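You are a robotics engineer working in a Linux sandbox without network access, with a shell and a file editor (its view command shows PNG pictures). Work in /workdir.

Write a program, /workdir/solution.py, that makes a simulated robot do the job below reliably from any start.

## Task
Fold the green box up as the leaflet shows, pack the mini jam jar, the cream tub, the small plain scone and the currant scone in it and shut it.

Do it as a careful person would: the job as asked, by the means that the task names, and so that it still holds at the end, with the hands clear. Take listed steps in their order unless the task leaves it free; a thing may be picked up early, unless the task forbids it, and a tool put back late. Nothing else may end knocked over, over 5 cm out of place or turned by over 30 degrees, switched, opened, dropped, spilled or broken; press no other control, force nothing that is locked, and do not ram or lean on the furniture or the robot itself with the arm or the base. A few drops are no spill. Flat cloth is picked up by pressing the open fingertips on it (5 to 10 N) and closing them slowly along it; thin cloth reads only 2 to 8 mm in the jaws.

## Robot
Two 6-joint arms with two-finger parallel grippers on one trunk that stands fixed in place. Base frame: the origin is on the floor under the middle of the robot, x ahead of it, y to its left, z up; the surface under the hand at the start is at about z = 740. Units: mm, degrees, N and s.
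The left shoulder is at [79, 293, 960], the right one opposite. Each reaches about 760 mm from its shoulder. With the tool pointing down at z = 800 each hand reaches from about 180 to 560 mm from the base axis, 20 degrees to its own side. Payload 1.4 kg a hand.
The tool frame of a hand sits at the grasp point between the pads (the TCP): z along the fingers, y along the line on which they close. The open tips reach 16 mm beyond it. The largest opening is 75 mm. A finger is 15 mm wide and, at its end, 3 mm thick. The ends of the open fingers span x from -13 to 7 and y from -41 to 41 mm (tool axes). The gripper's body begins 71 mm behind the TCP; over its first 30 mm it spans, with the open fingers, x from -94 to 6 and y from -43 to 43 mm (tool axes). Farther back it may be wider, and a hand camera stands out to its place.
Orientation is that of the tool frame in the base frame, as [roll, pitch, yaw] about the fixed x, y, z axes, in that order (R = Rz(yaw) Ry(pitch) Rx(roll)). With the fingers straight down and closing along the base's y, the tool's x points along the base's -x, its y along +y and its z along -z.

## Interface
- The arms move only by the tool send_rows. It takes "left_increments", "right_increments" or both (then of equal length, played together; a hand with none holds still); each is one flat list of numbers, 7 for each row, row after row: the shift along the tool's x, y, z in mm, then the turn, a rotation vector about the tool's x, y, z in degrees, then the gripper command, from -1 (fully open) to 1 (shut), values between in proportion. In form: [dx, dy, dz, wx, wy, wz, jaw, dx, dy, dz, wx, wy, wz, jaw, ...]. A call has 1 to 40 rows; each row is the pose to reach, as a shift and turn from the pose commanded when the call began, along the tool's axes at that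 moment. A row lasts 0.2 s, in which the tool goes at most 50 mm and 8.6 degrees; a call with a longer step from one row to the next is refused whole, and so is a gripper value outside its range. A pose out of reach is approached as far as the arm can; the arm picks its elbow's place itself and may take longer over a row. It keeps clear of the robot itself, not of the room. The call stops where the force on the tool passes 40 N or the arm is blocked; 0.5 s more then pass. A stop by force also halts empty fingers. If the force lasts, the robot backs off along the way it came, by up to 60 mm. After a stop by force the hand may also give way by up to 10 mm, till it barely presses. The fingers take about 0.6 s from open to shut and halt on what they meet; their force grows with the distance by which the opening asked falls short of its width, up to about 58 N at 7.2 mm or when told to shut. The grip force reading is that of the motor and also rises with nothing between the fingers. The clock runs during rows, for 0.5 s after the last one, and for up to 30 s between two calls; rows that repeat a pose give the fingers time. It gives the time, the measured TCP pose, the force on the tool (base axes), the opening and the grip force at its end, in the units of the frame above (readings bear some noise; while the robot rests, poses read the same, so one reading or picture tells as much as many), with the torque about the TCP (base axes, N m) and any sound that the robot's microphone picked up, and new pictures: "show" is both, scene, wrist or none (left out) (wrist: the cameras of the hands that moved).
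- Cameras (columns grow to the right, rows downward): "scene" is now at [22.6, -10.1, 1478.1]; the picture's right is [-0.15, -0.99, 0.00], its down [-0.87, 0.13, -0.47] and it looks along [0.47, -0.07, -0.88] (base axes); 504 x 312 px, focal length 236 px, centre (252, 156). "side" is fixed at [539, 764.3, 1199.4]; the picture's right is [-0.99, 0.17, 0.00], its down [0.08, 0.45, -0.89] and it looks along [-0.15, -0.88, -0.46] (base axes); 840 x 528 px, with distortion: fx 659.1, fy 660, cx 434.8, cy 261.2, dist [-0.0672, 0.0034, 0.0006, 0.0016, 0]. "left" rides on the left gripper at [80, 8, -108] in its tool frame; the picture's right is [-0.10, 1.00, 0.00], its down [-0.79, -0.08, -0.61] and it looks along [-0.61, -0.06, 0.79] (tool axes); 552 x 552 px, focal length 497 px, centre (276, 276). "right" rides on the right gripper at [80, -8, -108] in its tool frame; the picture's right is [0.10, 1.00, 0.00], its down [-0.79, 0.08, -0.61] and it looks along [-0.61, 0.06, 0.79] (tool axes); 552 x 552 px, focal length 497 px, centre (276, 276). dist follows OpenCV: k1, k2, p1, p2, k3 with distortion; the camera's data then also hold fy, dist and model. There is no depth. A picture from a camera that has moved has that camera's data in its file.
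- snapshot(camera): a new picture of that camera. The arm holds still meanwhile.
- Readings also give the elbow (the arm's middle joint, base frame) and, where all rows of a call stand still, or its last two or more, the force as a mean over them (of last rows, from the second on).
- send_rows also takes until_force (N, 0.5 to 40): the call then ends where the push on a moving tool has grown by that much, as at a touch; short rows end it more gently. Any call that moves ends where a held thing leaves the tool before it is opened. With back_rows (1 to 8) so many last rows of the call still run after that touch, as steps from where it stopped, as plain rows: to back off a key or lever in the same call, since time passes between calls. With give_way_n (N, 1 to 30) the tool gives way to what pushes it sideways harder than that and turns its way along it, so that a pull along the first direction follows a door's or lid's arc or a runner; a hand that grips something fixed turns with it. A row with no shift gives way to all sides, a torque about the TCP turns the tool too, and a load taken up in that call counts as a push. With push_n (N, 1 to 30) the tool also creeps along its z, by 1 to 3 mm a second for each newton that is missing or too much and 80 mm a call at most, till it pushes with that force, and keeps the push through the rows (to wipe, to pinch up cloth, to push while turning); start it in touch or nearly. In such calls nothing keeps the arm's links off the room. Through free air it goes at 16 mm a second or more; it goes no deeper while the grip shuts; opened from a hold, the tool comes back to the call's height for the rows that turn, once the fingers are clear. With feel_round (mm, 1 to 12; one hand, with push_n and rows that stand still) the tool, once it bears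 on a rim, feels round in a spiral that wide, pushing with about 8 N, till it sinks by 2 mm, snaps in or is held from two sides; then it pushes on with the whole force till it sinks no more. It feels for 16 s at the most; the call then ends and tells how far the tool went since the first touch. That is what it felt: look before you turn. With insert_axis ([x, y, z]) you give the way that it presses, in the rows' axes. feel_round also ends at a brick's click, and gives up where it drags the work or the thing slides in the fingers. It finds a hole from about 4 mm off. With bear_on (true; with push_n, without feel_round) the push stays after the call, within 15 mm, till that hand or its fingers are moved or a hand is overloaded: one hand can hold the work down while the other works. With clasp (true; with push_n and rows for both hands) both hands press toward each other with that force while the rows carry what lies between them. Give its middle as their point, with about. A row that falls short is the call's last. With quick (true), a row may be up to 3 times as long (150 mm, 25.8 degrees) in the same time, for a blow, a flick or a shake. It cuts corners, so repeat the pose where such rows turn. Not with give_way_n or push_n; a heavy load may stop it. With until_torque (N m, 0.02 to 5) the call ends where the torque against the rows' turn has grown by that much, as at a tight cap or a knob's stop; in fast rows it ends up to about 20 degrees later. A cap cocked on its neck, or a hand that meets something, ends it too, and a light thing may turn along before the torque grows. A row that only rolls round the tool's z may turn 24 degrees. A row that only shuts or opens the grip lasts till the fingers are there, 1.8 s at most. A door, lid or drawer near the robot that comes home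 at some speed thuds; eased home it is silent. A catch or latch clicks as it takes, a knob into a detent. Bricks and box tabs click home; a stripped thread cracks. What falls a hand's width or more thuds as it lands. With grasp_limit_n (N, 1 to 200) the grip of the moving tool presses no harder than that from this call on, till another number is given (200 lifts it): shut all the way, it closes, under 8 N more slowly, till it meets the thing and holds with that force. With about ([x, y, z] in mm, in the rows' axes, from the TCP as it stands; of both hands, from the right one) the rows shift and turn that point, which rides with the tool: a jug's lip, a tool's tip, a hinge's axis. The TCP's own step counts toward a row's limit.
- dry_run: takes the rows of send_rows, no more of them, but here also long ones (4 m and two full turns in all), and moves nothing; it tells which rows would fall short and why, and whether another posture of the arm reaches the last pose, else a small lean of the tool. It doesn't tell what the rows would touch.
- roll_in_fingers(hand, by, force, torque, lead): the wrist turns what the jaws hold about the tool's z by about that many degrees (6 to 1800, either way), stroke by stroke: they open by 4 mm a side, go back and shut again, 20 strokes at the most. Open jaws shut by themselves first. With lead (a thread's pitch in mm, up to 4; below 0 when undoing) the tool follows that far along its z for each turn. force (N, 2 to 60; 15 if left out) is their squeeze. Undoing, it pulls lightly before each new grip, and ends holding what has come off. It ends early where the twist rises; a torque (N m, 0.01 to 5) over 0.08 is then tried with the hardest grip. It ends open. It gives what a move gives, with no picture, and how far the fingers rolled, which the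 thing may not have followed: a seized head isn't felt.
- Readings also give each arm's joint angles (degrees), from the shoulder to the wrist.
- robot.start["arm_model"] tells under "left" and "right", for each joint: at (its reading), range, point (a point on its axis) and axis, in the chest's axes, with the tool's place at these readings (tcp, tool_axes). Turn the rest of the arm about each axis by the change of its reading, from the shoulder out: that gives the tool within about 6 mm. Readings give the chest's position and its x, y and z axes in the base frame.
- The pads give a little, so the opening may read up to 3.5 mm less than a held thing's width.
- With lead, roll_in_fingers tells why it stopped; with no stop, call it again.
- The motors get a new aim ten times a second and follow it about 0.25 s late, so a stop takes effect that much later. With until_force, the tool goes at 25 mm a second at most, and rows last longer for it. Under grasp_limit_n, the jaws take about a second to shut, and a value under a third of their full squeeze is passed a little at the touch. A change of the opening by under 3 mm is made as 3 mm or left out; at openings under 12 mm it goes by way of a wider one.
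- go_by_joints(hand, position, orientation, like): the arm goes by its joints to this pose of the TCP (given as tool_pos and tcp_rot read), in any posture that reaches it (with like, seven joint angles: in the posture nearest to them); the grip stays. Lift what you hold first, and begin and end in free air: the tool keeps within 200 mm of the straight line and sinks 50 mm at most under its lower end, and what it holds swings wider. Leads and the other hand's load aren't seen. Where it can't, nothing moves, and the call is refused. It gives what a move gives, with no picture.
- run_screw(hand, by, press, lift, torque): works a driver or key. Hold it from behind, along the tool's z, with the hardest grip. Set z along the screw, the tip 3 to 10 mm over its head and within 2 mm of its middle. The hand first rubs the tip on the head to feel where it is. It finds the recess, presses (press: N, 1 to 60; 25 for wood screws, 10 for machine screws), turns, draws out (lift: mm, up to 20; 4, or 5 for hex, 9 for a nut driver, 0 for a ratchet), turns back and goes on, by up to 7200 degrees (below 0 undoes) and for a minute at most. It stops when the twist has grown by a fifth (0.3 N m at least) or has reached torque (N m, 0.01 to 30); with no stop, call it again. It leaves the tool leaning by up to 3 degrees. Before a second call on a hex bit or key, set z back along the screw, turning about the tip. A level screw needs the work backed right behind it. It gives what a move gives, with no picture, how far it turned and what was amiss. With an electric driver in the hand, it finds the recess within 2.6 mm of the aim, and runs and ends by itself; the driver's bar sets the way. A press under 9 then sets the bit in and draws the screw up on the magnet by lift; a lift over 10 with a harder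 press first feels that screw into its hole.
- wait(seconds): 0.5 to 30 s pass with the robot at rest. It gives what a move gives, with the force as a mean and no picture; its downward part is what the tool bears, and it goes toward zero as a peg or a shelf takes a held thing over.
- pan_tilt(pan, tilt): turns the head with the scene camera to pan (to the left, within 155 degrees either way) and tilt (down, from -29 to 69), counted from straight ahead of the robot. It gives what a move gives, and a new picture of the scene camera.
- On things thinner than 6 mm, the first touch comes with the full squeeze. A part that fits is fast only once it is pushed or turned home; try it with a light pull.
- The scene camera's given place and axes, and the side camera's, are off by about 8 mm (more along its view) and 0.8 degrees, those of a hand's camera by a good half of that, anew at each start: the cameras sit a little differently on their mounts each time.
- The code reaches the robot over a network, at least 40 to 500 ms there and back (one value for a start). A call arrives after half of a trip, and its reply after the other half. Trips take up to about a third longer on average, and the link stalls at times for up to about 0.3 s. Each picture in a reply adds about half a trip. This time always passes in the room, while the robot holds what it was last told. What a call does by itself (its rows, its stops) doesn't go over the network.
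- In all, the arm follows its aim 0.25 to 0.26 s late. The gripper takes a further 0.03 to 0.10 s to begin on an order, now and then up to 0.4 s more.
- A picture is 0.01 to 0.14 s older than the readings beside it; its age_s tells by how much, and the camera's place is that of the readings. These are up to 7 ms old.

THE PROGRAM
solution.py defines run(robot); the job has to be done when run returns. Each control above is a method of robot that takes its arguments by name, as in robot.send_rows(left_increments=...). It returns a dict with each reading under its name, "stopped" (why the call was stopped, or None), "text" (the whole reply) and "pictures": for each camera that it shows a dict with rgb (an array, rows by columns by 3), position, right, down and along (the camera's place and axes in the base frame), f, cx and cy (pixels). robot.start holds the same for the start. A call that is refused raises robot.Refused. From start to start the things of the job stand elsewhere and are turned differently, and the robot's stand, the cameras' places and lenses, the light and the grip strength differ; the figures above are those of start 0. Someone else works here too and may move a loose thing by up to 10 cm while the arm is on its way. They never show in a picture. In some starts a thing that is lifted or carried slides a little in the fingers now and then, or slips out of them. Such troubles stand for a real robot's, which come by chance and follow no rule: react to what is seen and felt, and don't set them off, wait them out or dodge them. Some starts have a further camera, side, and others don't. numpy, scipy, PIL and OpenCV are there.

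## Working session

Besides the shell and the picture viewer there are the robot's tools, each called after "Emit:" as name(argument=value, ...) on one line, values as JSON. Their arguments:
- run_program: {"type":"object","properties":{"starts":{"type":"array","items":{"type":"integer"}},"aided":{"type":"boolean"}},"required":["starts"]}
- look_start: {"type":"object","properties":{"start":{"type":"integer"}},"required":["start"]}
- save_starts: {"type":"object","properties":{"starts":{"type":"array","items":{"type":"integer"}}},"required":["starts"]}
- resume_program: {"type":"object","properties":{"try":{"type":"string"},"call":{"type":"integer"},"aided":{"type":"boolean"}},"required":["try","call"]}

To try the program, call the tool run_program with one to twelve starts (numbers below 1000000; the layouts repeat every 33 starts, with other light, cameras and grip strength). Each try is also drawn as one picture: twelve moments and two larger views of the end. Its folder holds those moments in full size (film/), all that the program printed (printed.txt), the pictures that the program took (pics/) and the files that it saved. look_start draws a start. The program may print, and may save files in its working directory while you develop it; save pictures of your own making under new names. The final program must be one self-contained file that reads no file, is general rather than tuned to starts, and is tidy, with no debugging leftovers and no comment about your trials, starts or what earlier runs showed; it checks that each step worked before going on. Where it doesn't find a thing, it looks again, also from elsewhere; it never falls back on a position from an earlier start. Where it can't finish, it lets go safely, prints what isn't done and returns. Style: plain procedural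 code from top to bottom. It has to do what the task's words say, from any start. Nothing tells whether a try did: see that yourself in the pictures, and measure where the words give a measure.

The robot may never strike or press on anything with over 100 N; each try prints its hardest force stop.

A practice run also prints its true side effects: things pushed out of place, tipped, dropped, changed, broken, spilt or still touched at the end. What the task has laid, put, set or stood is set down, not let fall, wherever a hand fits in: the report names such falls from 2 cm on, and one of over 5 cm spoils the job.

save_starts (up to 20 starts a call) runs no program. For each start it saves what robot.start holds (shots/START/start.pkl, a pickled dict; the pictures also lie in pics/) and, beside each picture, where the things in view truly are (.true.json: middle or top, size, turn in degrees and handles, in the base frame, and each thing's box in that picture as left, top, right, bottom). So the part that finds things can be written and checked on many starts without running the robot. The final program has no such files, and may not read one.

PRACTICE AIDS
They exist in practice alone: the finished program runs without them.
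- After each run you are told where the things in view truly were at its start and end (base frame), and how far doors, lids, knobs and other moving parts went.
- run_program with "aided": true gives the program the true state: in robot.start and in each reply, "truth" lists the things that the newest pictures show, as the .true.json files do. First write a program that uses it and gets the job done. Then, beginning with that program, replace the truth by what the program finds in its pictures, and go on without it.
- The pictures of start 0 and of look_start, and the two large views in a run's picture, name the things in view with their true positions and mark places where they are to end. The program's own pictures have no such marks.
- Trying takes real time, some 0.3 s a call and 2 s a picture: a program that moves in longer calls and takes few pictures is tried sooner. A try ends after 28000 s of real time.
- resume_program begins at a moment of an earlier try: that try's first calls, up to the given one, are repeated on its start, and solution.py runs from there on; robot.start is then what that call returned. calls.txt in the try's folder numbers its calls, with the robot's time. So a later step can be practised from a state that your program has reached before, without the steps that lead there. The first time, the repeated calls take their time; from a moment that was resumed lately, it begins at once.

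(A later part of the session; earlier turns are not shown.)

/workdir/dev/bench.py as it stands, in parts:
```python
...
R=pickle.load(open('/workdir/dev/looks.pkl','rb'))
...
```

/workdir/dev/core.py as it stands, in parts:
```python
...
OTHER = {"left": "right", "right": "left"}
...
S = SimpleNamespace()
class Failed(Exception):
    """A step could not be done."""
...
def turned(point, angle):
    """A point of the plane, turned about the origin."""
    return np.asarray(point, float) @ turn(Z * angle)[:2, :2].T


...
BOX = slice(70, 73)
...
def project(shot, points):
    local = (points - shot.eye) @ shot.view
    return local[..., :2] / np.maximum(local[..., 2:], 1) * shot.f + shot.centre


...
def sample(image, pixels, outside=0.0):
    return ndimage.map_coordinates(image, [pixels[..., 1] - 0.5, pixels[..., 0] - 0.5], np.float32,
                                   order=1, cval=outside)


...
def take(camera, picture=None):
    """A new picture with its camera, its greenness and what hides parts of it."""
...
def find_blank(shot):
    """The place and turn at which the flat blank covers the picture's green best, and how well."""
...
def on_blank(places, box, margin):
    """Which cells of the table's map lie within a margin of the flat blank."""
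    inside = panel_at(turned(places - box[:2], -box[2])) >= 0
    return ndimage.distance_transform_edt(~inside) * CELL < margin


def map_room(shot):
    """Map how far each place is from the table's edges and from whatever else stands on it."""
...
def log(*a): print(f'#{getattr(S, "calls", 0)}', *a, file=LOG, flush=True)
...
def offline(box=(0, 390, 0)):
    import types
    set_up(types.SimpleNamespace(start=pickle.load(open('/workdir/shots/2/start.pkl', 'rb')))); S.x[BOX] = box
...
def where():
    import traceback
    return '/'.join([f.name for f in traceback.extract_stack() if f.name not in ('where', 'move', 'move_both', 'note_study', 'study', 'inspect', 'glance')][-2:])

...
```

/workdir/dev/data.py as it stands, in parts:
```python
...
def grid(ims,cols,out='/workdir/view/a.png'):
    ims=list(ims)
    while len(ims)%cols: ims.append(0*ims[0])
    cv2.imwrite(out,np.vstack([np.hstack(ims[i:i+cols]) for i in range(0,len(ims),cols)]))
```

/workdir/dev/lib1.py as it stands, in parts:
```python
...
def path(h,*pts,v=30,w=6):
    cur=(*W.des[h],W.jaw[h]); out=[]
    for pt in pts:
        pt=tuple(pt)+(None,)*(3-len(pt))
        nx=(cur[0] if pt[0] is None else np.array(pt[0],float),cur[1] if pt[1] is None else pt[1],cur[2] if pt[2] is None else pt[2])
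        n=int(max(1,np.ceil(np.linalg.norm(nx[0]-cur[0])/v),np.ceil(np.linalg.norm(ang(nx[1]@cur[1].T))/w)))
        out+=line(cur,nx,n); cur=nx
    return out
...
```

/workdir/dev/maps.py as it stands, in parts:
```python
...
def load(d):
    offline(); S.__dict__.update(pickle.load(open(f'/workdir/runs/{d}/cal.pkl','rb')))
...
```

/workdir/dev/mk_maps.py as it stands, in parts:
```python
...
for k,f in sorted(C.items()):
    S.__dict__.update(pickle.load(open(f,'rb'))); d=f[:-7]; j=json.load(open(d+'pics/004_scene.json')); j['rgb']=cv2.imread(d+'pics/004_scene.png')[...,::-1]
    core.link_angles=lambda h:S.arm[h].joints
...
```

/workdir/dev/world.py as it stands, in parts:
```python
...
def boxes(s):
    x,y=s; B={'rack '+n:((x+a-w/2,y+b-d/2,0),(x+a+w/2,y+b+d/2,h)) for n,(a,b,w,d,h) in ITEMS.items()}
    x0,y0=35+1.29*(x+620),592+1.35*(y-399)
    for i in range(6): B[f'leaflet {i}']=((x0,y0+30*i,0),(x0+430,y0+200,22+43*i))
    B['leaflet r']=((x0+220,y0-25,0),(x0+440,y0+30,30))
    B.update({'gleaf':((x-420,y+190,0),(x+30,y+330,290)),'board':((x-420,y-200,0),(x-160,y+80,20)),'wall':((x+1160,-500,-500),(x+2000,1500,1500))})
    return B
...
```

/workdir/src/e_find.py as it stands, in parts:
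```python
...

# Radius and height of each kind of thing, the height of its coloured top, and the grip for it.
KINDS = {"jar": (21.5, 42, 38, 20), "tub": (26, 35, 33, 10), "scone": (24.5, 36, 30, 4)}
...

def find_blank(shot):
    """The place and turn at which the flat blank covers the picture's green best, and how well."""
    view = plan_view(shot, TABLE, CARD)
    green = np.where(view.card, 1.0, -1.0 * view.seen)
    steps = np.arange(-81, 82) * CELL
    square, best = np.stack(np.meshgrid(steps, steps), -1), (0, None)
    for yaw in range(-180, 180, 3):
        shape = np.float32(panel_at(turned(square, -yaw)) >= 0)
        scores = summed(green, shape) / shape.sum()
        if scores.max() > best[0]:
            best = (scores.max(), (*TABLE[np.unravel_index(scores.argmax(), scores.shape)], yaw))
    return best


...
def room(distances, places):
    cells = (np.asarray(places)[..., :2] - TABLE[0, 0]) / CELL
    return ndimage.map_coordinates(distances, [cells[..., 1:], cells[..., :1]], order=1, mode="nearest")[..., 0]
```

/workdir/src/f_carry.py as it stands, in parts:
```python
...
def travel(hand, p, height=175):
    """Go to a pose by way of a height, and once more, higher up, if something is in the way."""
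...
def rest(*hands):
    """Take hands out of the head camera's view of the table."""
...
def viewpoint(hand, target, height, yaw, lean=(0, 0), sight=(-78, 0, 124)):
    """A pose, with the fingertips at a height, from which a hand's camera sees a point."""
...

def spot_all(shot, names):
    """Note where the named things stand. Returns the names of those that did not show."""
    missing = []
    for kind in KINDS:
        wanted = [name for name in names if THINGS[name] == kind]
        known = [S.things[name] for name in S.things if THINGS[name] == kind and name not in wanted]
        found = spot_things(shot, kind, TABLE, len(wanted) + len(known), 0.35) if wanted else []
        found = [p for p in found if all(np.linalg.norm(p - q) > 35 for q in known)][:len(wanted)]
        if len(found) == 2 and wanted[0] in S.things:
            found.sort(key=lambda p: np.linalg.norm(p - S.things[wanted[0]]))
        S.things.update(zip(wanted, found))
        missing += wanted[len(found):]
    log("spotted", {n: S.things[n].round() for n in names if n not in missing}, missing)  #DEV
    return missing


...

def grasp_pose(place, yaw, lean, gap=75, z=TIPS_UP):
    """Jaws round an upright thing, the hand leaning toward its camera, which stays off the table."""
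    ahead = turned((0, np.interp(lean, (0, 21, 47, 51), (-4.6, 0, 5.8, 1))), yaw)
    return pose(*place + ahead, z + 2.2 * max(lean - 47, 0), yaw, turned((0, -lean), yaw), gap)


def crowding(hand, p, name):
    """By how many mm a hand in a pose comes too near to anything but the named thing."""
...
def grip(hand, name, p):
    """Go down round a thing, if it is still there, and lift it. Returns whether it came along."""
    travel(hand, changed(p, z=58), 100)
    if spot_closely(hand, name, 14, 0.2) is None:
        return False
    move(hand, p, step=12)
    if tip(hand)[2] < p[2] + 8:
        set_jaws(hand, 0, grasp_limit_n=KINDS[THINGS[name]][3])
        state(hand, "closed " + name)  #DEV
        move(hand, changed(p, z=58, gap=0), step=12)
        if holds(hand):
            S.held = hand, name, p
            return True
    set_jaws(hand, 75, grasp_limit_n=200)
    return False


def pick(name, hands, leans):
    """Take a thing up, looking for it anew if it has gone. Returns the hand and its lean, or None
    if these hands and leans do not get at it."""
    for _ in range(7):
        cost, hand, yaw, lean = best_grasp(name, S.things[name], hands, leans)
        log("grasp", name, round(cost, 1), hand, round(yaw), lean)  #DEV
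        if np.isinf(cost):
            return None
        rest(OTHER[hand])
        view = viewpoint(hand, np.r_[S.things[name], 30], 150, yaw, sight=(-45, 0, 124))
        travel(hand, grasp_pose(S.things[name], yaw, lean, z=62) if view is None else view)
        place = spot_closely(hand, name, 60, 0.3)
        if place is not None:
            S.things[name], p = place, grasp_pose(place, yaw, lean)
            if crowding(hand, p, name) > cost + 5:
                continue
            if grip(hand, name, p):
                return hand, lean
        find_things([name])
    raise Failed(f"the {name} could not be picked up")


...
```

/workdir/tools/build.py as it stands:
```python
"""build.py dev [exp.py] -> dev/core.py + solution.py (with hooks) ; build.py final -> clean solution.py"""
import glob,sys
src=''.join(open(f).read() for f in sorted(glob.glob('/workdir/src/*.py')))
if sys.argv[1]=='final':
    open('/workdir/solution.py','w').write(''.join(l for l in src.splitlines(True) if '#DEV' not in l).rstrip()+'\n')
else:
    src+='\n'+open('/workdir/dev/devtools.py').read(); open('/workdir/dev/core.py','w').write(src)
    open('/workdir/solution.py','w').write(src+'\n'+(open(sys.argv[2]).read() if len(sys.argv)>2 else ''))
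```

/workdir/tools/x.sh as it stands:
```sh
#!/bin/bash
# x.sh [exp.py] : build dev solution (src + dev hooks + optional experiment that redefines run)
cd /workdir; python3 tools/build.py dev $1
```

```bash
cd /workdir && python3 - <<'E'
import sys; sys.path.insert(0,'tools'); from sub import sub
s=open('src/e_find.py').read()
a=s.index('# Radius and height'); b=s.index('def find_blank')
s=s[:a]+'''# For each kind of thing: its radius, the band of heights in which it has its colour, and the grip for it.
KINDS = {"jar": (21.5, 30, 42, 20), "tub": (26, 30, 35, 10), "scone": (24.5, 20, 34, 4)}
THINGS = {"jar": "jar", "tub": "tub", "first scone": "scone", "second scone": "scone"}
CELL = 4.0
TABLE = np.stack(np.meshgrid(np.arange(-700, 700, CELL), np.arange(100, 900, CELL)), -1)


def disc(radius, cell, smear=np.zeros(2)):
    """A round kernel, drawn out by the smear to either side."""
    count = int((radius + np.linalg.norm(smear)) / cell) + 1
    offsets = np.stack(np.meshgrid(*[np.arange(-count, count + 1) * cell] * 2), -1)
    nearest = np.clip(offsets @ smear / (smear @ smear + 1e-9), -1, 1)[..., None] * smear
    return np.clip((radius - np.linalg.norm(offsets - nearest, axis=2)) / cell + 0.5, 0, 1).astype(np.float32)


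def summed(image, kernel):
    return cv2.filter2D(np.float32(image), -1, kernel, borderType=cv2.BORDER_CONSTANT)


def plan_view(shot, places, z):
    """A picture laid out at a height: its red and its yellow beyond the wood's, and what shows.
    The cameras bleach what is bright; that is undone, so that hues hold in sunlight."""
    pixels = project(shot, np.dstack([places, np.full(places.shape[:2], z)]))
    cell = places[0, 1, 0] - places[0, 0, 0]
    colours = np.array([cv2.GaussianBlur(sample(shot.smooth[..., k], pixels, 100), (0, 0), 2 / cell)
                        for k in range(3)])
    red, green, blue = np.log(colours) - np.log(1 - 0.75 * (colours / 259) ** 2.2) / 2.2
    red, yellow = red - green, green - blue
    seen = (sample(shot.hidden, pixels, 1) == 0) & (np.linalg.norm(places - shot.eye[:2], axis=2) < 7 * shot.eye[2])
    wood = seen & (red > 0.1) & (red < 0.48) & (yellow > 0.3)
    tint = (np.median(red[wood]), np.median(yellow[wood])) if wood.sum() > 0.1 * seen.sum() else (0.3, 0.54)
    view = SimpleNamespace(red=red - tint[0], yellow=yellow - tint[1], seen=seen)
    view.wood = seen & (abs(view.red + 0.04) < 0.13) & (abs(view.yellow) < 0.16)
    view.card = seen & (sample(shot.green, pixels) > 0.13) & (view.yellow > -0.55)
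    view.busy = np.hypot(*np.gradient(np.log(colours[1]), cell)) > 0.03
    view.glare = (colours[0] > 243) & (colours[2] > 170)
    return view


def thing_scores(shot, kind, places):
    """How well a thing of this kind fits at each place, and how cluttered it is there."""
    radius, low, top, _ = KINDS[kind]
    cell, z = places[0, 1, 0] - places[0, 0, 0], (low + top) / 2
    view = plan_view(shot, places, z)
    if kind == "tub":
        match = np.clip((-view.red - view.yellow - 0.92) / 0.15, 0, 1)
    elif kind == "jar":
        match = np.clip((view.red - view.yellow - 0.22) / 0.15, 0, 1) * (view.red > -0.08)
    else:
        plain = view.wood & (view.red > -0.07)
        around = summed(view.red * plain, disc(80, cell)) / (summed(plain, disc(80, cell)) + 1)
        match = np.clip((view.red - around - 0.01) / 0.07, 0, 1) * (view.yellow > -0.14) * (view.red < 0.4)
        match, radius = np.maximum(match, view.glare), radius - 3
    clutter = (view.busy | ~view.wood) & (summed(view.card, disc(7, cell)) < 0.5)
    smear = (places.mean((0, 1)) - shot.eye[:2]) * (top - z) / (shot.eye[2] - z) * (shot.camera != "scene")

    def share(image, inner, outer, least):
        kernel, hole = disc(outer, cell, smear), disc(inner, cell, smear) * (inner > 0)
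        kernel -= np.pad(hole, (len(kernel) - len(hole)) // 2)
        return summed(image * view.seen, kernel) / np.maximum(summed(view.seen, kernel), least * kernel.sum())

    return (share(match, 0, radius, 0.7) - share(match, radius + 3, radius + 16, 0.5),
            share(clutter, radius + 22, radius + 50, 0.5))


def spot_things(shot, kind, places, least, likely=(), shyness=0.8):
    """The places of things of a kind, best first. Less will do at a likely place, and in clutter it takes more."""
    (fit, clutter), found = thing_scores(shot, kind, places), []
    scores = fit - shyness * clutter
    for place in likely:
        scores += 0.2 * (np.linalg.norm(places - place, axis=2) < 18)
    while len(found) < 4 and scores.max() > least and fit.flat[scores.argmax()] > 0:
        away = np.linalg.norm(places - places[np.unravel_index(scores.argmax(), scores.shape)], axis=2)
        weights = np.maximum(fit - 0.85 * fit[away < 15].max(), 0) * (away < 15)
        found.append(np.tensordot(weights, places) / weights.sum())
        scores[away < 42] = 0
    return found


'''+s[b:]
open('src/e_find.py','w').write(s)

s=open('src/f_carry.py').read()
a=s.index('def spot_all'); b=s.index('def grasp_pose')
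s=s[:a]+'''def square(middle, half, cell):
    steps = np.arange(-half, half + cell, cell)
    return middle + np.stack(np.meshgrid(steps, steps), -1)


def spot_all(shot, places, names):
    """Note where the named things stand. Returns the names of those that did not show plainly."""
    missing = []
    for kind in KINDS:
        wanted = [name for name in names if THINGS[name] == kind]
        before = [S.things[name] for name in wanted if name in S.things]
        others = [S.things[name] for name in S.things if THINGS[name] == kind and name not in wanted]
        found = spot_things(shot, kind, places, 0.47, before) if wanted else []
        found = [p for p in found if all(np.linalg.norm(p - q) > 35 for q in others)][:len(wanted)]
        while found:
            name, k = min(((name, k) for name in wanted for k in range(len(found))),
                          key=lambda pair: np.linalg.norm(S.things.get(pair[0], 0) - found[pair[1]]))
            S.things[name] = found.pop(k)
            wanted.remove(name)
        missing += wanted
    log("spotted", {n: S.things[n].round() for n in names if n not in missing}, missing)  #DEV
    return missing


def search_view(hand, place):
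    """A pose from which a hand's camera looks down on a place from high above everything, if there is one."""
    out = place - S.arm[hand].links[0][:2]
    p = viewpoint(hand, np.r_[place, 30], 265, np.degrees(np.arctan2(-out[0], out[1])), sight=(-45, 0, 124))
    return p if p is not None and crowding(hand, p, None) < 1 else None


def find_things(names):
    """Find things with the head camera. The hands' cameras look for those that do not show: where they
    last were, where the head sees something like them, and then all over the table."""
    rest()
    shot = take("scene")
    missing = spot_all(shot, TABLE, names)
    hints = [S.things[name] for name in missing if name in S.things]
    hints += [p for name in missing for p in spot_things(shot, THINGS[name], TABLE, 0.15)
              if all(np.linalg.norm(p - q) > 35 for q in S.things.values())]
    for place in hints + [np.array([x, y]) for x in (-520, -320, -110, 110, 320, 480) for y in (280, 440, 600)]:
        hand = "left" if place[0] < 0 else "right"
        view = search_view(hand, place) if missing else None
        if view is not None:
            rest(OTHER[hand])
            travel(hand, view, 280)
            missing = spot_all(take(hand), square(place, 240, 3), missing)
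    if missing:
        raise Failed(f"the {missing[0]} is not to be seen")
    rest(height=280)


def spot_closely(hand, name, span, least):
    """Where a thing stands by a hand's camera, within a span of where it is thought to be."""
    found = spot_things(take(hand), THINGS[name], square(S.things[name], span + 75, 1.5), least, shyness=0.3)
    others = [S.things[other] for other in S.things if other != name]
    found = [p for p in found if abs(p - S.things[name]).max() < span
             and all(np.linalg.norm(p - q) > 25 for q in others)]
    log("close", name, [p - S.things[name] for p in found], found)  #DEV
    return found[0] if found else None


'''+s[b:]
open('src/f_carry.py','w').write(s)
E
grep -n 'rest(' src/*.py | grep -v 'def \|nearest' | wc -l; sed -i 's/C.spot_things(s,r\[.kind.\],P,2,0.05)/C.spot_things(s,r["kind"],P,0.05,shyness=.3)/' dev/bench.py; tools/x.sh; python3 dev/bench.py hand scene
```

```text
11
jar   1st n= 81 el 49-71 score [0.88 0.94 0.98] along [-9.7 -0.4  1.   2.   4. ] across [-2.2  1.1  5.9] 099_start413/pics/098_right.png
jar   2nd n= 38 el 39-50 score [-0.14  0.77  0.89] along [ -3.   -2.4  -0.1   7.2 120.5] across [-138.1    0.5    4.2] 096_start387/pics/363_right.png
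jar   2nd n= 44 el 19-38 score [-0.15  0.64  0.77] along [-14.   -3.2   1.    4.6 123.8] across [-95.5  -0.2   2.1] 099_start400/pics/363_right.png
tub   1st n= 59 el 44-72 score [0.79 0.82 0.9 ] along [-5.8 -1.1  0.   1.2  2.4] across [-1.4  1.3  7.2] 096_start393/pics/343_right.png
tub   2nd n= 36 el 38-46 score [-0.05  0.62  0.74] along [-5.6 -2.3 -1.   2.4 47.6] across [-131.7    1.6    5.5] 092_start347/pics/064_right.png
tub   2nd n= 23 el 18-35 score [0.23 0.25 0.39] along [-6.9 -3.4 -1.8  1.1  7.2] across [-1.3  1.5  4.2] 092_start337/pics/341_right.png
scone 1st n=134 el 34-71 score [0.6  0.69 0.75] along [-4.9 -2.4 -0.1  1.8  5.9] across [-5.  -0.1  5.1] 096_start390/pics/324_left.png
scone 2nd n= 55 el 39-44 score [0.55 0.6  0.65] along [-5.4 -1.7  0.6  3.3  7.4] across [-3.5  1.1  4.3] 093_start343/pics/418_left.png
scone 2nd n= 71 el 13-38 score [-0.04  0.54  0.65] along [ -7.4  -2.7   2.    5.4 123. ] across [-124.8    0.3    4.7] 092_start352/pics/357_left.png
runs jar true [(0.63, '096_start380/076'), (0.64, '096_start380/036'), (0.64, '092_start347/038'), (0.66, '099_start413/037')] 
      false [(0.37, ('093_start334/047', -688, 360)), (0.36, ('093_start334/085', -688, 360)), (0.32, ('097_start991/004', -680, 360))]
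runs tub true [(0.55, '092_start359/068'), (0.55, '092_start359/042'), (0.56, '099_start425/039'), (0.56, '099_start425/080')] 
      false [(0.07, ('093_start343/075', -52, 304)), (0.07, ('096_start389/348', 28, 384)), (0.07, ('093_start343/037', 36, 308))]
runs scone true [(0.42, '092_start339/080'), (0.42, '092_start353/044'), (0.44, '092_start353/081'), (0.48, '092_start339/042')] 
      false [(0.34, ('093_start338/041', -672, 284)), (0.32, ('093_start338/081', -672, 284)), (0.3, ('099_start425/039', -260, 280))]
shots jar true [(0.67, 83), (0.68, 2000), (0.69, 97), (0.72, 20)] 
      false [(0.48, (29, -648, 480)), (0.39, (2000, -592, 536)), (0.26, (999, 412, 460))]
shots tub true [(0.53, 29), (0.56, 2011), (0.56, 2013), (0.58, 61)] 
      false [(0.19, (105, 320, 372)), (0.18, (97, 436, 472)), (0.16, (2, 392, 492))]
shots scone true [(0.5, 81), (0.51, 75), (0.51, 114), (0.55, 83)] 
      false [(0.66, (48, -684, 108)), (0.63, (21, -680, 240)), (0.46, (72, -480, 420))]
```

```bash
cd /workdir && python3 - <<'E'
import sys; sys.path.insert(0,'tools'); from sub import sub
sub('e',' and fit.flat[scores.argmax()] > 0:',':')
sub('f','    rest(height=280)\n','    rest()\n')
sub('f','''    find_things(list(THINGS))
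    map_room(shot)
    choose''','''    spot_all(shot, TABLE, THINGS)
    map_room(shot)
    find_things(THINGS)
    map_room(shot)
    choose''')
sub('f','''        find_things(list(THINGS))
''','''        find_things(THINGS)
''')
E
tools/x.sh; cat > /tmp/t4.py <<'E'
import sys; sys.path.insert(0,'/workdir/dev')
from bench import *
H=sorted(((hand(r),i) for i,r in enumerate(R) if r.get('second') and r['kind']=='tub'),key=lambda x:x[0][3]); ims=[]
for h,i in H[:8]:
    r=R[i]; s=shot(r); print(h[2:]); P=square(r['place'],60,.6); px=project(s,np.dstack([P,np.full(P.shape[:2],32.5)])).astype(np.float32)-.5
    v=plan_view(s,P,32.5); m=np.uint8(np.clip((-v.red-v.yellow-.5)*255,0,255)*v.seen); c=px[100,100].astype(int); pad=np.pad(s.rgb[...,::-1],((100,101),(100,101),(0,0)))
    ims.append(np.vstack([pad[c[1]:c[1]+201,c[0]:c[0]+201],cv2.remap(s.rgb[...,::-1].copy(),px[...,0],px[...,1],1)[:201,:201],np.dstack([m]*3)[:201,:201]]))
data.grid(ims,8)
E
rm -f view/a.png; python3 /tmp/t4.py
```

```text
(np.float64(42.15552660171601), np.float32(-0.049442414), np.float64(47.64404984624834), np.float64(-131.65122298804596), '092_start347/pics/064_right.png')
(np.float64(18.978188013288875), np.float32(0.22825323), np.float64(-2.740186321866593), np.float64(0.7819632353934677), '092_start337/pics/341_right.png')
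(np.float64(22.08838871175352), np.float32(0.230883), np.float64(-2.1241956595230964), np.float64(-0.5097170695496765), '096_start395/pics/380_right.png')
(np.float64(21.411430471201147), np.float32(0.24981724), np.float64(-4.870926416408436), np.float64(1.4745464208844425), '096_start377/pics/353_right.png')
(np.float64(22.154646440446257), np.float32(0.2626685), np.float64(-2.5147167217000264), np.float64(1.5248842689682993), '093_start336/pics/382_right.png')
(np.float64(20.392168681472835), np.float32(0.26915896), np.float64(-3.3587981040473247), np.float64(0.9215607812071541), '093_start342/pics/379_right.png')
(np.float64(21.083872683479147), np.float32(0.2923386), np.float64(-6.88151658926946), np.float64(1.8011065391755015), '093_start338/pics/335_right.png')
(np.float64(17.704034245535922), np.float32(0.32949245), np.float64(7.218016340481402), np.float64(2.9699552828252647), '099_start417/pics/357_right.png')
```

View /workdir/view/a.png

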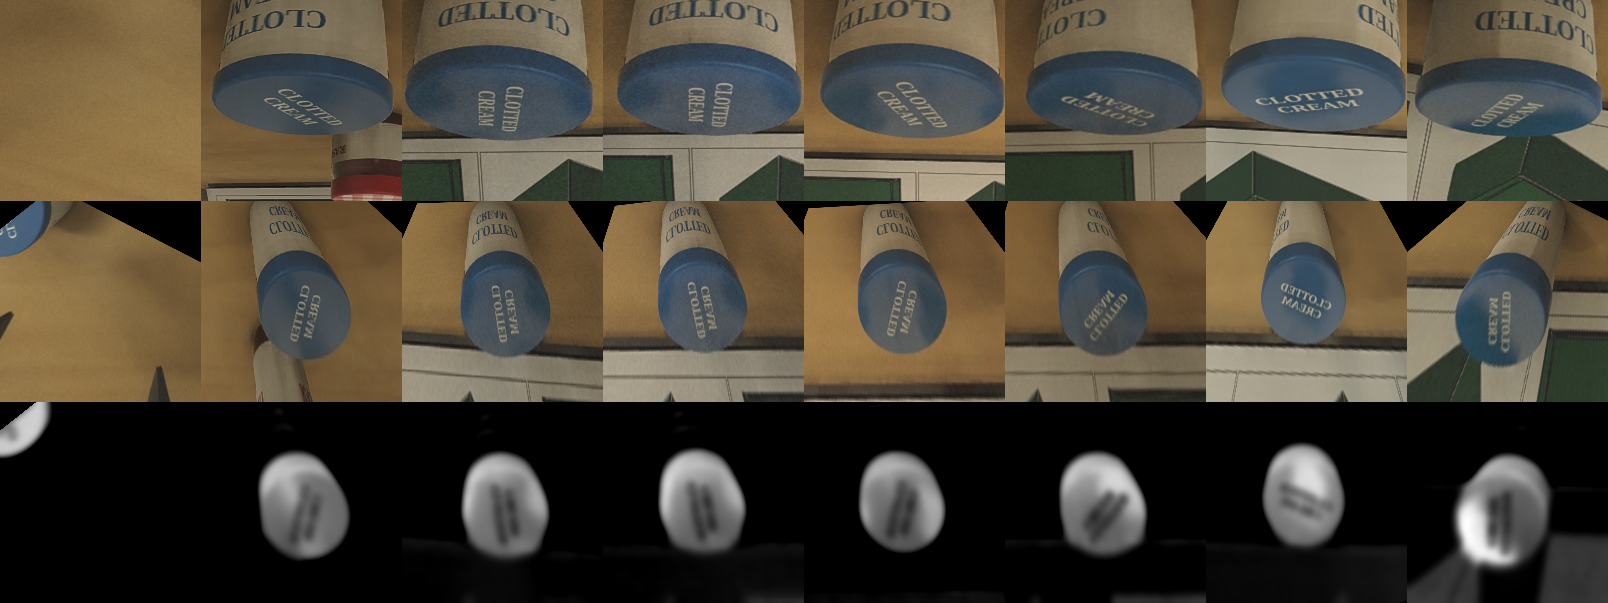

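```bash
cd /workdir && python3 - <<'E'
import sys; sys.path.insert(0,'tools'); from sub import sub
sub('e','view.yellow - 0.92) / 0.15','view.yellow - (0.92 if shot.camera == "scene" else 0.74)) / 0.15')
E
tools/x.sh; python3 dev/bench.py hand | grep tub
cat > /tmp/t5.py <<'E'
import sys; sys.path.insert(0,'/workdir/dev')
from bench import *
import multiprocessing as M
def f(r):
    s=shot(r); P=square(r['place'],240,3); out=[]
    for kind in KINDS:
        for p in spot_things(s,kind,P,0.3):
            fit,cl=thing_scores(s,kind,P); d=np.linalg.norm(P-p,axis=2); sc=(fit-.8*cl)[d<10].max()
            px=project(s,np.array([[*p,30]]))[0].astype(int); pad=np.pad(s.rgb[...,::-1],((300,300),(300,300),(0,0))); im=pad[px[1]+225:px[1]+375,px[0]+225:px[0]+375].copy()
            out.append((kind,sc,np.linalg.norm(p-r['place'])<20 and kind==r['kind'],im))
    return out
with M.Pool(2) as Pl: O=sum(Pl.map(f,[r for r in R if r.get('second')==False]),[])
ims=[]
for kind in KINDS:
    t=[o[1] for o in O if o[0]==kind and o[2]]; print(kind,len(t),np.percentile(t,(0,5,50)))
    oth=sorted([o for o in O if o[0]==kind and not o[2] and o[3].shape==(150,150,3)],key=lambda o:o[1]); print(len(oth))
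    for o in (oth[:30] if kind=='scone' else oth[:10]): cv2.putText(o[3],f'{kind} {o[1]:.2f}',(2,12),0,.45,(0,255,255)); ims.append(o[3])
data.grid(ims,10)
E
rm -f view/a.png; python3 /tmp/t5.py
```

```text
tub   1st n= 59 el 44-72 score [0.86 0.9  0.96] along [-5.9 -1.2 -0.   1.2  2.4] across [-1.4  1.2  7.1] 096_start393/pics/343_right.png
tub   2nd n= 36 el 38-46 score [-0.05  0.8   0.87] along [-5.6 -2.2 -1.1  2.5 47.6] across [-131.7    1.5    5.6] 092_start347/pics/064_right.png
tub   2nd n= 23 el 18-35 score [0.57 0.61 0.74] along [-4.6 -2.4 -0.2  2.   6.9] across [-1.3  0.9  3.1] 093_start336/pics/382_right.png
jar 81 [0.71 0.85 0.95]
28
tub 59 [0.68 0.79 0.93]
258
scone 134 [0.44 0.62 0.72]
77
```

View /workdir/view/a.png

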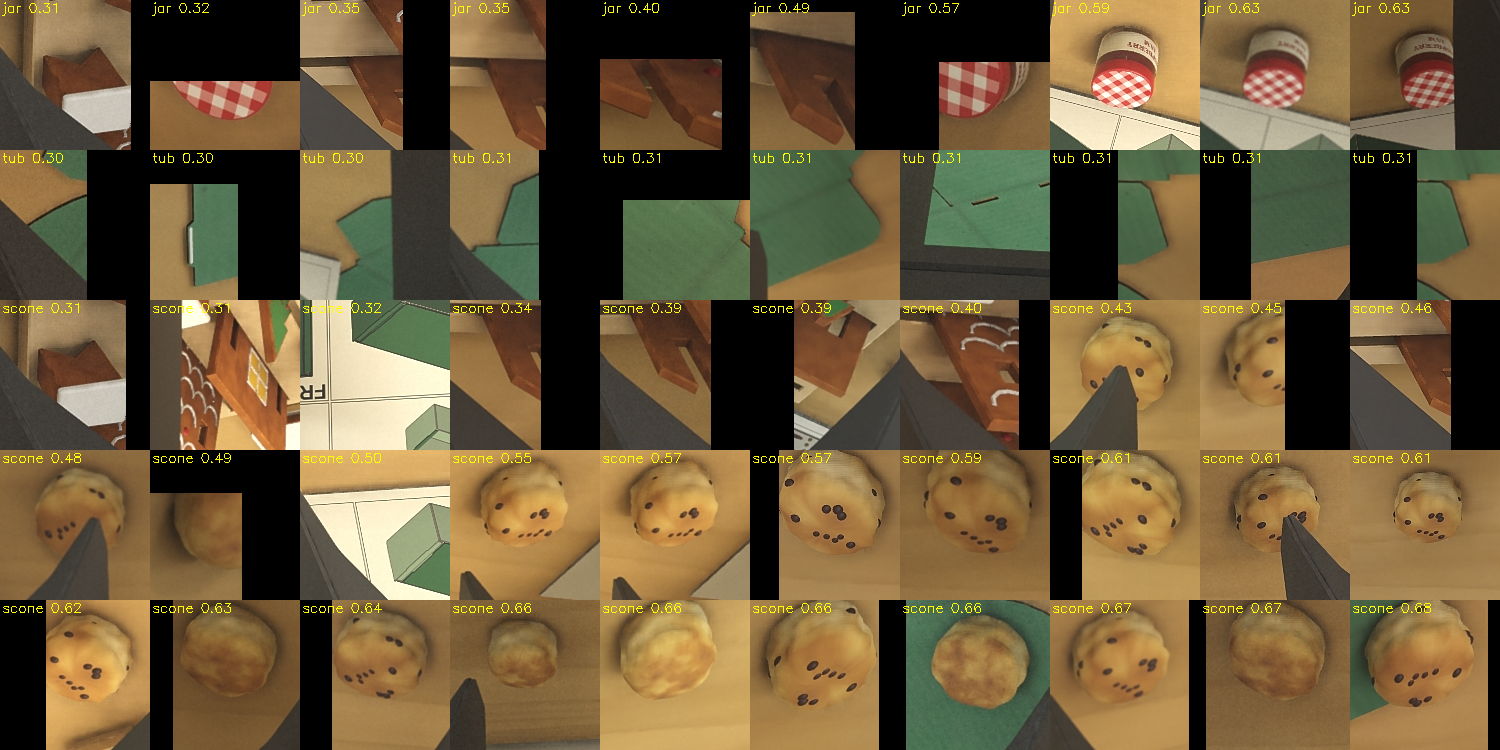

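```bash
cd /workdir && python3 - <<'E'
import sys; sys.path.insert(0,'tools'); from sub import sub
s=open('src/e_find.py').read()
a=s.index('def thing_scores'); b=s.index('def spot_things')
s=s[:a]+'''def thing_scores(shot, kind, places):
    """How well a thing of this kind fits at each place, and how cluttered it is there."""
    radius, low, top, _ = KINDS[kind]
    cell, z, near = places[0, 1, 0] - places[0, 0, 0], (low + top) / 2, shot.camera != "scene"
    view = plan_view(shot, places, z)
    green = summed(view.card, disc(7, cell)) > 0.5
    if kind == "tub":
        match = np.clip((-view.red - view.yellow - 0.92 + 0.18 * (near & ~green)) / 0.15, 0, 1) * ~view.card
    elif kind == "jar":
        match = np.clip((view.red - view.yellow - 0.22) / 0.15, 0, 1) * (view.red > -0.08)
    else:
        plain = view.wood & (view.red > -0.07)
        around = summed(view.red * plain, disc(80, cell)) / (summed(plain, disc(80, cell)) + 1)
        match = np.clip((view.red - around - 0.01) / 0.07, 0, 1) * (view.yellow > -0.14) * (view.red < 0.4)
        match, radius = np.maximum(match, view.glare), radius - 3
    clutter = np.where(view.seen, (view.busy | ~view.wood) & ~green, 0.35 * near)
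    smear = near * (places.mean((0, 1)) - shot.eye[:2]) * (top - z) / (shot.eye[2] - z)

    def share(image, inner, outer, least):
        kernel, hole = disc(outer, cell, smear), disc(inner, cell, smear) * (inner > 0)
        kernel -= np.pad(hole, (len(kernel) - len(hole)) // 2)
        return summed(image, kernel) / np.maximum(summed(view.seen, kernel), least * kernel.sum())

    match = match * view.seen
    return (share(match, 0, radius, 0.7) - share(match, radius + 3, radius + 16, 0.5),
            share(clutter, radius + 22, radius + 50, 1 if near else 0.5))


'''+s[b:]
open('src/e_find.py','w').write(s)
E
tools/x.sh; python3 dev/bench.py hand scene | cut -c1-150; rm -f view/a.png; sed -i 's/oth\[:30\] if kind==.scone. else oth\[:10\]/oth[:10]/' /tmp/t5.py; python3 /tmp/t5.py
```

```text
jar   1st n= 81 el 49-71 score [0.88 0.94 0.97] along [-9.7 -0.4  1.   2.   4. ] across [-2.2  1.1  5.9] 099_start413/pics/098_right.png
jar   2nd n= 38 el 39-50 score [-0.12  0.77  0.88] along [ -3.   -2.4  -0.1   7.2 120.5] across [-138.1    0.5    4.2] 096_start387/pics/363_right.png
jar   2nd n= 44 el 19-38 score [-0.14  0.64  0.76] along [-14.   -3.2   1.    4.6 123.8] across [-95.5  -0.2   2.1] 099_start400/pics/363_right.png
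tub   1st n= 59 el 44-72 score [0.86 0.89 0.94] along [-5.9 -1.2 -0.   1.2  2.4] across [-1.4  1.2  7.1] 096_start393/pics/343_right.png
tub   2nd n= 36 el 38-46 score [-0.07  0.79  0.86] along [-5.6 -2.2 -1.1  2.5 47.6] across [-131.7    1.5    5.6] 092_start347/pics/064_right.png
tub   2nd n= 23 el 18-35 score [0.57 0.62 0.74] along [-4.6 -2.4 -0.2  2.   6.2] across [-1.3  0.9  3.1] 093_start336/pics/382_right.png
scone 1st n=134 el 34-71 score [0.59 0.67 0.74] along [-4.9 -2.4 -0.1  1.8  5.9] across [-5.  -0.1  5.1] 093_start343/pics/096_left.png
scone 2nd n= 55 el 39-44 score [0.53 0.57 0.63] along [-5.4 -1.7  0.6  3.3  7.4] across [-3.5  1.1  4.3] 093_start343/pics/418_left.png
scone 2nd n= 71 el 13-38 score [-0.05  0.52  0.63] along [ -7.4  -2.7   2.    5.4 123. ] across [-124.8    0.3    4.7] 092_start352/pics/357_left.png
runs jar true [(0.63, '096_start380/076'), (0.64, '096_start380/036'), (0.64, '092_start347/038'), (0.66, '099_start413/037')] 
      false [(0.37, ('093_start334/047', -688, 360)), (0.36, ('093_start334/085', -688, 360)), (0.32, ('097_start991/004', -680, 360))]
runs tub true [(0.55, '092_start359/068'), (0.55, '092_start359/042'), (0.56, '099_start425/039'), (0.56, '099_start425/080')] 
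      false [(0.0, ('099_start396/037', 640, 112)), (0.0, ('092_start333/081', 684, 108)), (0.0, ('096_start377/079', -700, 508))]
runs scone true [(0.42, '092_start339/080'), (0.42, '092_start353/044'), (0.44, '092_start353/081'), (0.48, '092_start339/042')] 
      false [(0.34, ('093_start338/041', -672, 284)), (0.32, ('093_start338/081', -672, 284)), (0.3, ('099_start425/039', -260, 280))]
shots jar true [(0.67, 83), (0.68, 2000), (0.69, 97), (0.72, 20)] 
      false [(0.48, (29, -648, 480)), (0.39, (2000, -592, 536)), (0.26, (999, 412, 460))]
shots tub true [(0.53, 29), (0.56, 2011), (0.56, 2013), (0.58, 61)] 
      false [(0.19, (105, 320, 372)), (0.18, (97, 436, 472)), (0.16, (2, 392, 492))]
shots scone true [(0.5, 81), (0.51, 75), (0.51, 114), (0.55, 83)] 
      false [(0.66, (48, -684, 108)), (0.63, (21, -680, 240)), (0.46, (72, -480, 420))]
jar 81 [0.7  0.82 0.92]
23
tub 59 [0.68 0.76 0.89]
39
scone 134 [0.46 0.6  0.69]
73
```

View /workdir/view/a.png

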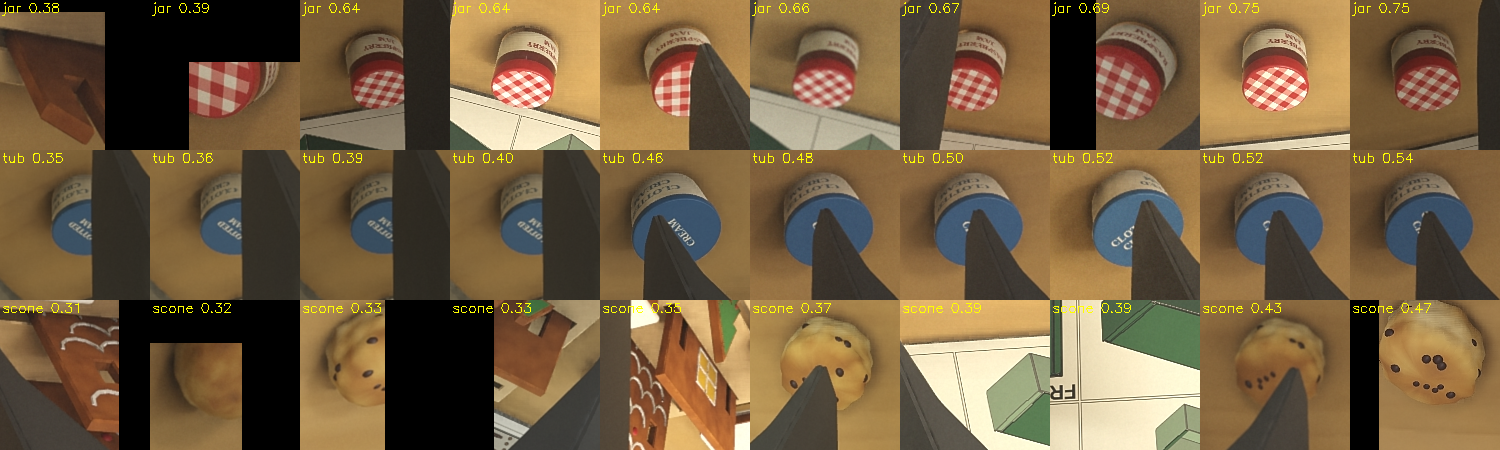

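```bash
cd /workdir && python3 - <<'E'
import sys; sys.path.insert(0,'tools'); from sub import sub
sub('f','places, 0.47, before','places, 0.44, before')
s=open('src/f_carry.py').read()
s=s.replace('spot_closely(hand, name, 14, 0.2)','spot_closely(hand, name, 14)').replace('spot_closely(hand, name, 60, 0.3)','spot_closely(hand, name, 60)').replace('def spot_closely(hand, name, span, least)','def spot_closely(hand, name, span)').replace('1.5), least, shyness=0.3)','1.5), 0.3, shyness=0.3)')
open('src/f_carry.py','w').write(s)
E
tools/x.sh; cat > /tmp/t6.py <<'E'
import sys; sys.path.insert(0,'/workdir/dev')
from bench import *
offline(); ims=[]; seen=set()
for r in [r for r in R if r['camera']=='scene'][::-1]:
    k=r['path'].split('/')[3]
    if not (r['path'].endswith('004_scene.png') or k[4:] in('start425','start387','start378','start359','start353') and int(r['path'][-13:-10])<45) or k in seen: continue
    seen.add(k); s=shot(r); sc,b=find_blank(s); S.x[BOX]=b; S.things={}; miss=spot_all(s,TABLE,THINGS); map_room(s)
    px=project(s,np.dstack([TABLE,0*TABLE[...,0]])).astype(np.float32); im=cv2.remap(s.rgb[...,::-1].copy(),px[...,0],px[...,1],1)
    im[S.floor_room==0]//=2; im[S.air_room<0,2]=200
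    for p in S.things.values(): cv2.circle(im,((p-TABLE[0,0])/4).astype(int).tolist(),8,(255,255,0))
    im=im[::-1].copy(); cv2.putText(im,f'{k[9:]} {sc:.2f} {len(miss)} {S.table_end:.0f} {S.table_front:.0f}',(5,15),0,.5,(0,255,255)); ims.append(im)
data.grid(ims,4)
E
rm -f view/a.png; python3 /tmp/t6.py
```

```text
#0 spotted {'jar': array([427., 476.]), 'tub': array([279., 445.]), 'first scone': array([-281.,  459.]), 'second scone': array([-158.,  516.])} []
#0 spotted {'jar': array([236., 380.]), 'tub': array([242., 469.]), 'first scone': array([-385.,  451.]), 'second scone': array([-352.,  610.])} []
#0 spotted {'jar': array([102., 506.]), 'tub': array([223., 506.]), 'first scone': array([-460.,  499.]), 'second scone': array([-436.,  606.])} []
#0 spotted {'jar': array([178., 419.]), 'tub': array([300., 529.]), 'first scone': array([-434.,  434.]), 'second scone': array([-417.,  674.])} []
#0 spotted {'jar': array([274., 452.]), 'tub': array([329., 356.]), 'first scone': array([-266.,  460.]), 'second scone': array([-283.,  587.])} []
#0 spotted {'jar': array([179., 493.]), 'tub': array([152., 424.]), 'first scone': array([-322.,  613.]), 'second scone': array([-431.,  628.])} []
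#0 spotted {'jar': array([171., 576.]), 'tub': array([251., 534.]), 'first scone': array([-430.,  425.]), 'second scone': array([-331.,  692.])} []
#0 spotted {'jar': array([318., 535.]), 'tub': array([348., 387.]), 'first scone': array([-208.,  429.]), 'second scone': array([-292.,  414.])} []
#0 spotted {'jar': array([268., 352.]), 'tub': array([-60., 226.]), 'first scone': array([-432.,  286.]), 'second scone': array([-449.,  462.])} []
#0 spotted {'jar': array([448., 530.]), 'tub': array([316., 475.]), 'first scone': array([-288.,  531.]), 'second scone': array([-182.,  591.])} []
#0 spotted {'jar': array([210., 556.]), 'tub': array([299., 492.]), 'first scone': array([-260.,  524.]), 'second scone': array([-389.,  493.])} []
#0 spotted {'jar': array([264., 355.]), 'tub': array([-64., 226.]), 'first scone': array([-432.,  285.]), 'second scone': array([-451.,  459.])} []
#0 spotted {'jar': array([172., 502.]), 'tub': array([146., 430.]), 'first scone': array([-440.,  625.])} ['second scone']
```

View /workdir/view/a.png

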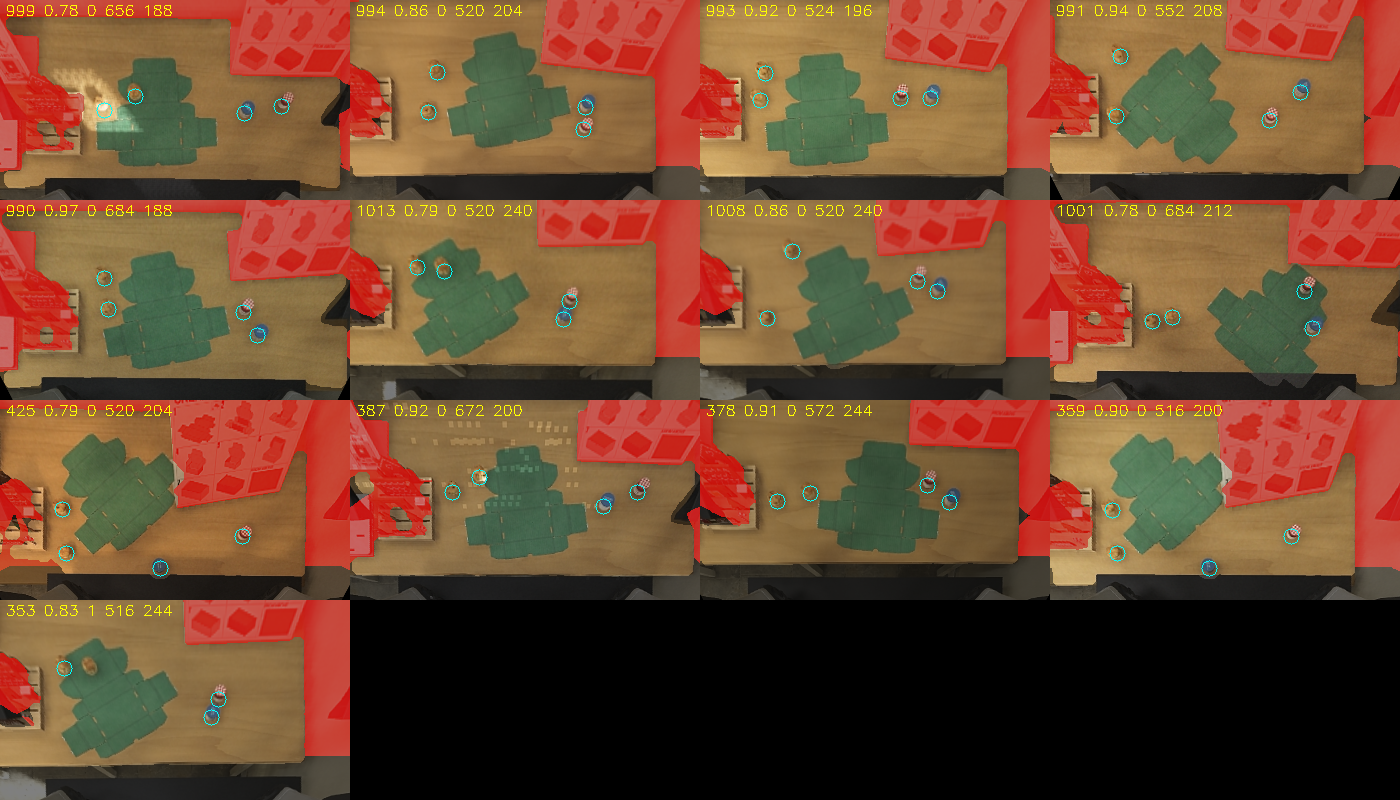

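```bash
cd /workdir && cat dev/world.py | head -30; cat > /tmp/t7.py <<'E'
import sys; sys.path.insert(0,'/workdir/dev')
from bench import *
import world
offline(); L=pickle.load(open('/workdir/dev/layouts.pkl','rb')); LEAF=pickle.load(open('/workdir/dev/leaf.pkl','rb')); seen=set(); A=[]; B=[]; tags=[]; ims=[]
for r in [r for r in R if r['camera']=='scene']:
    k=r['path'].split('/')[3]
    if k in seen or '097' in k[:3] and k[9:]!='999': continue
    seen.add(k); s=shot(r); n=int(k[9:])%33; S.x[BOX]=L[n]['box']; S.things=r['things']; C.map_room(s)
    lo,hi=map(np.array,world.boxes(L[n]['stand'])['rack rack']); ys=np.linspace(lo[1],hi[1],7)
    A.append([room(S.air_room,np.array([hi[0]+40,y]))-40 for y in ys]); tags.append(k[9:])
    if n in LEAF: q=LEAF[n]; B.append([room(S.air_room,q[:2]+turned((x,-30),q[2]))-30 for x in (0,100,200)])
    if k[9:] in ('999','425','387','359','378','339','343','338'):
        px=project(s,np.dstack([TABLE,0*TABLE[...,0]])).astype(np.float32); im=cv2.remap(s.rgb[...,::-1].copy(),px[...,0],px[...,1],1); im[S.floor_room==0]//=2; im[S.air_room<0,2]=200; ims.append(im[::-1])
A=np.array(A); print('rack edge missed by (front..back): median',np.median(A,0).round(),'max',A.max(0).round(),[tags[i] for i in A.argmax(0)]); print('leaflet',np.median(B,0).round(),np.max(B,0).round(),np.min(B,0).round())
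data.grid(ims,4)
E
python3 - <<'E'
s=open('/workdir/src_097/e_find.py').read(); open('/tmp/old.py','w').write(s[s.index('def plan_view'):s.index('def thing_scores')])
E
python3 /tmp/t7.py /tmp/old.py; python3 /tmp/t7.py
```

```text
"""layouts from the saved starts: obstacles by the gingerbread stand's place"""
import sys; sys.path.insert(0,'/workdir/dev')
import numpy as np
ITEMS={'cane':(86,-100,31,8,84),'fence':(2,-100,75,7,53),'fir':(48,-50,60,7,94),'fir2':(-48,-50,60,7,83),'chimney':(83,0,36,28,67),'side':(-31,0,128,7,81),'roof':(0,50,136,7,108),'gable':(0,100,136,7,142),'rack':(0,0,210,240,22)}
def boxes(s):
    x,y=s; B={'rack '+n:((x+a-w/2,y+b-d/2,0),(x+a+w/2,y+b+d/2,h)) for n,(a,b,w,d,h) in ITEMS.items()}
    x0,y0=35+1.29*(x+620),592+1.35*(y-399)
    for i in range(6): B[f'leaflet {i}']=((x0,y0+30*i,0),(x0+430,y0+200,22+43*i))
    B['leaflet r']=((x0+220,y0-25,0),(x0+440,y0+30,30))
    B.update({'gleaf':((x-420,y+190,0),(x+30,y+330,290)),'board':((x-420,y-200,0),(x-160,y+80,20)),'wall':((x+1160,-500,-500),(x+2000,1500,1500))})
    return B
def wood(s,eye,P):
    x,y=s; ok=(P[...,0]<x+1145)&(P[...,1]>y-250)&(P[...,1]<y+400)
    d=np.dstack([P,np.zeros(P.shape[:2])])-eye
    for n,(lo,hi) in boxes(s).items():
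        a,b=(np.array(lo)-eye)/d,(np.array(hi)-eye)/d
        t0,t1=np.minimum(a,b).max(-1),np.maximum(a,b).min(-1); ok&=~((t0<=t1)&(t0<1.001)&(t1>0))
    return ok
rack edge missed by (front..back): median [37. 21. 18. 15. 19. 22. 19.] max [84. 68. 66. 65. 71. 71. 76.] ['336', '336', '336', '336', '336', '336', '353']
leaflet [-10. -10. -10.] [-3. -3. -3.] [-25. -32. -37.]
rack edge missed by (front..back): median [46. 39. 22. 15. 21. 37. 55.] max [102.  88.  70.  65.  71.  83. 106.] ['336', '336', '336', '395', '395', '336', '336']
leaflet [-10. -10. -10.] [-3. -3. -3.] [-25. -32. -37.]
```

```bash
cd /workdir && python3 - <<'E'
import sys; sys.path.insert(0,'tools'); from sub import sub
sub('e','''    free = view.wood | on_blank(TABLE, S.x[BOX], 16)
''','''    cluttered = summed(view.seen & ~view.wood & ~view.card, disc(40, CELL)) > 40
    free = view.wood & ~(view.busy & cluttered) | on_blank(TABLE, S.x[BOX], 16)
''')
E
tools/x.sh; sed -i "s/'339','343','338'/'336','395','353'/" /tmp/t7.py; rm -f view/a.png; python3 /tmp/t7.py
```

```text
rack edge missed by (front..back): median [42. 31. 15.  9.  9. 17. 39.] max [95. 87. 68. 61. 61. 65. 85.] ['336', '336', '336', '395', '395', '336', '336']
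leaflet [-10. -11. -10.] [-3. -3. -3.] [-25. -32. -37.]
```

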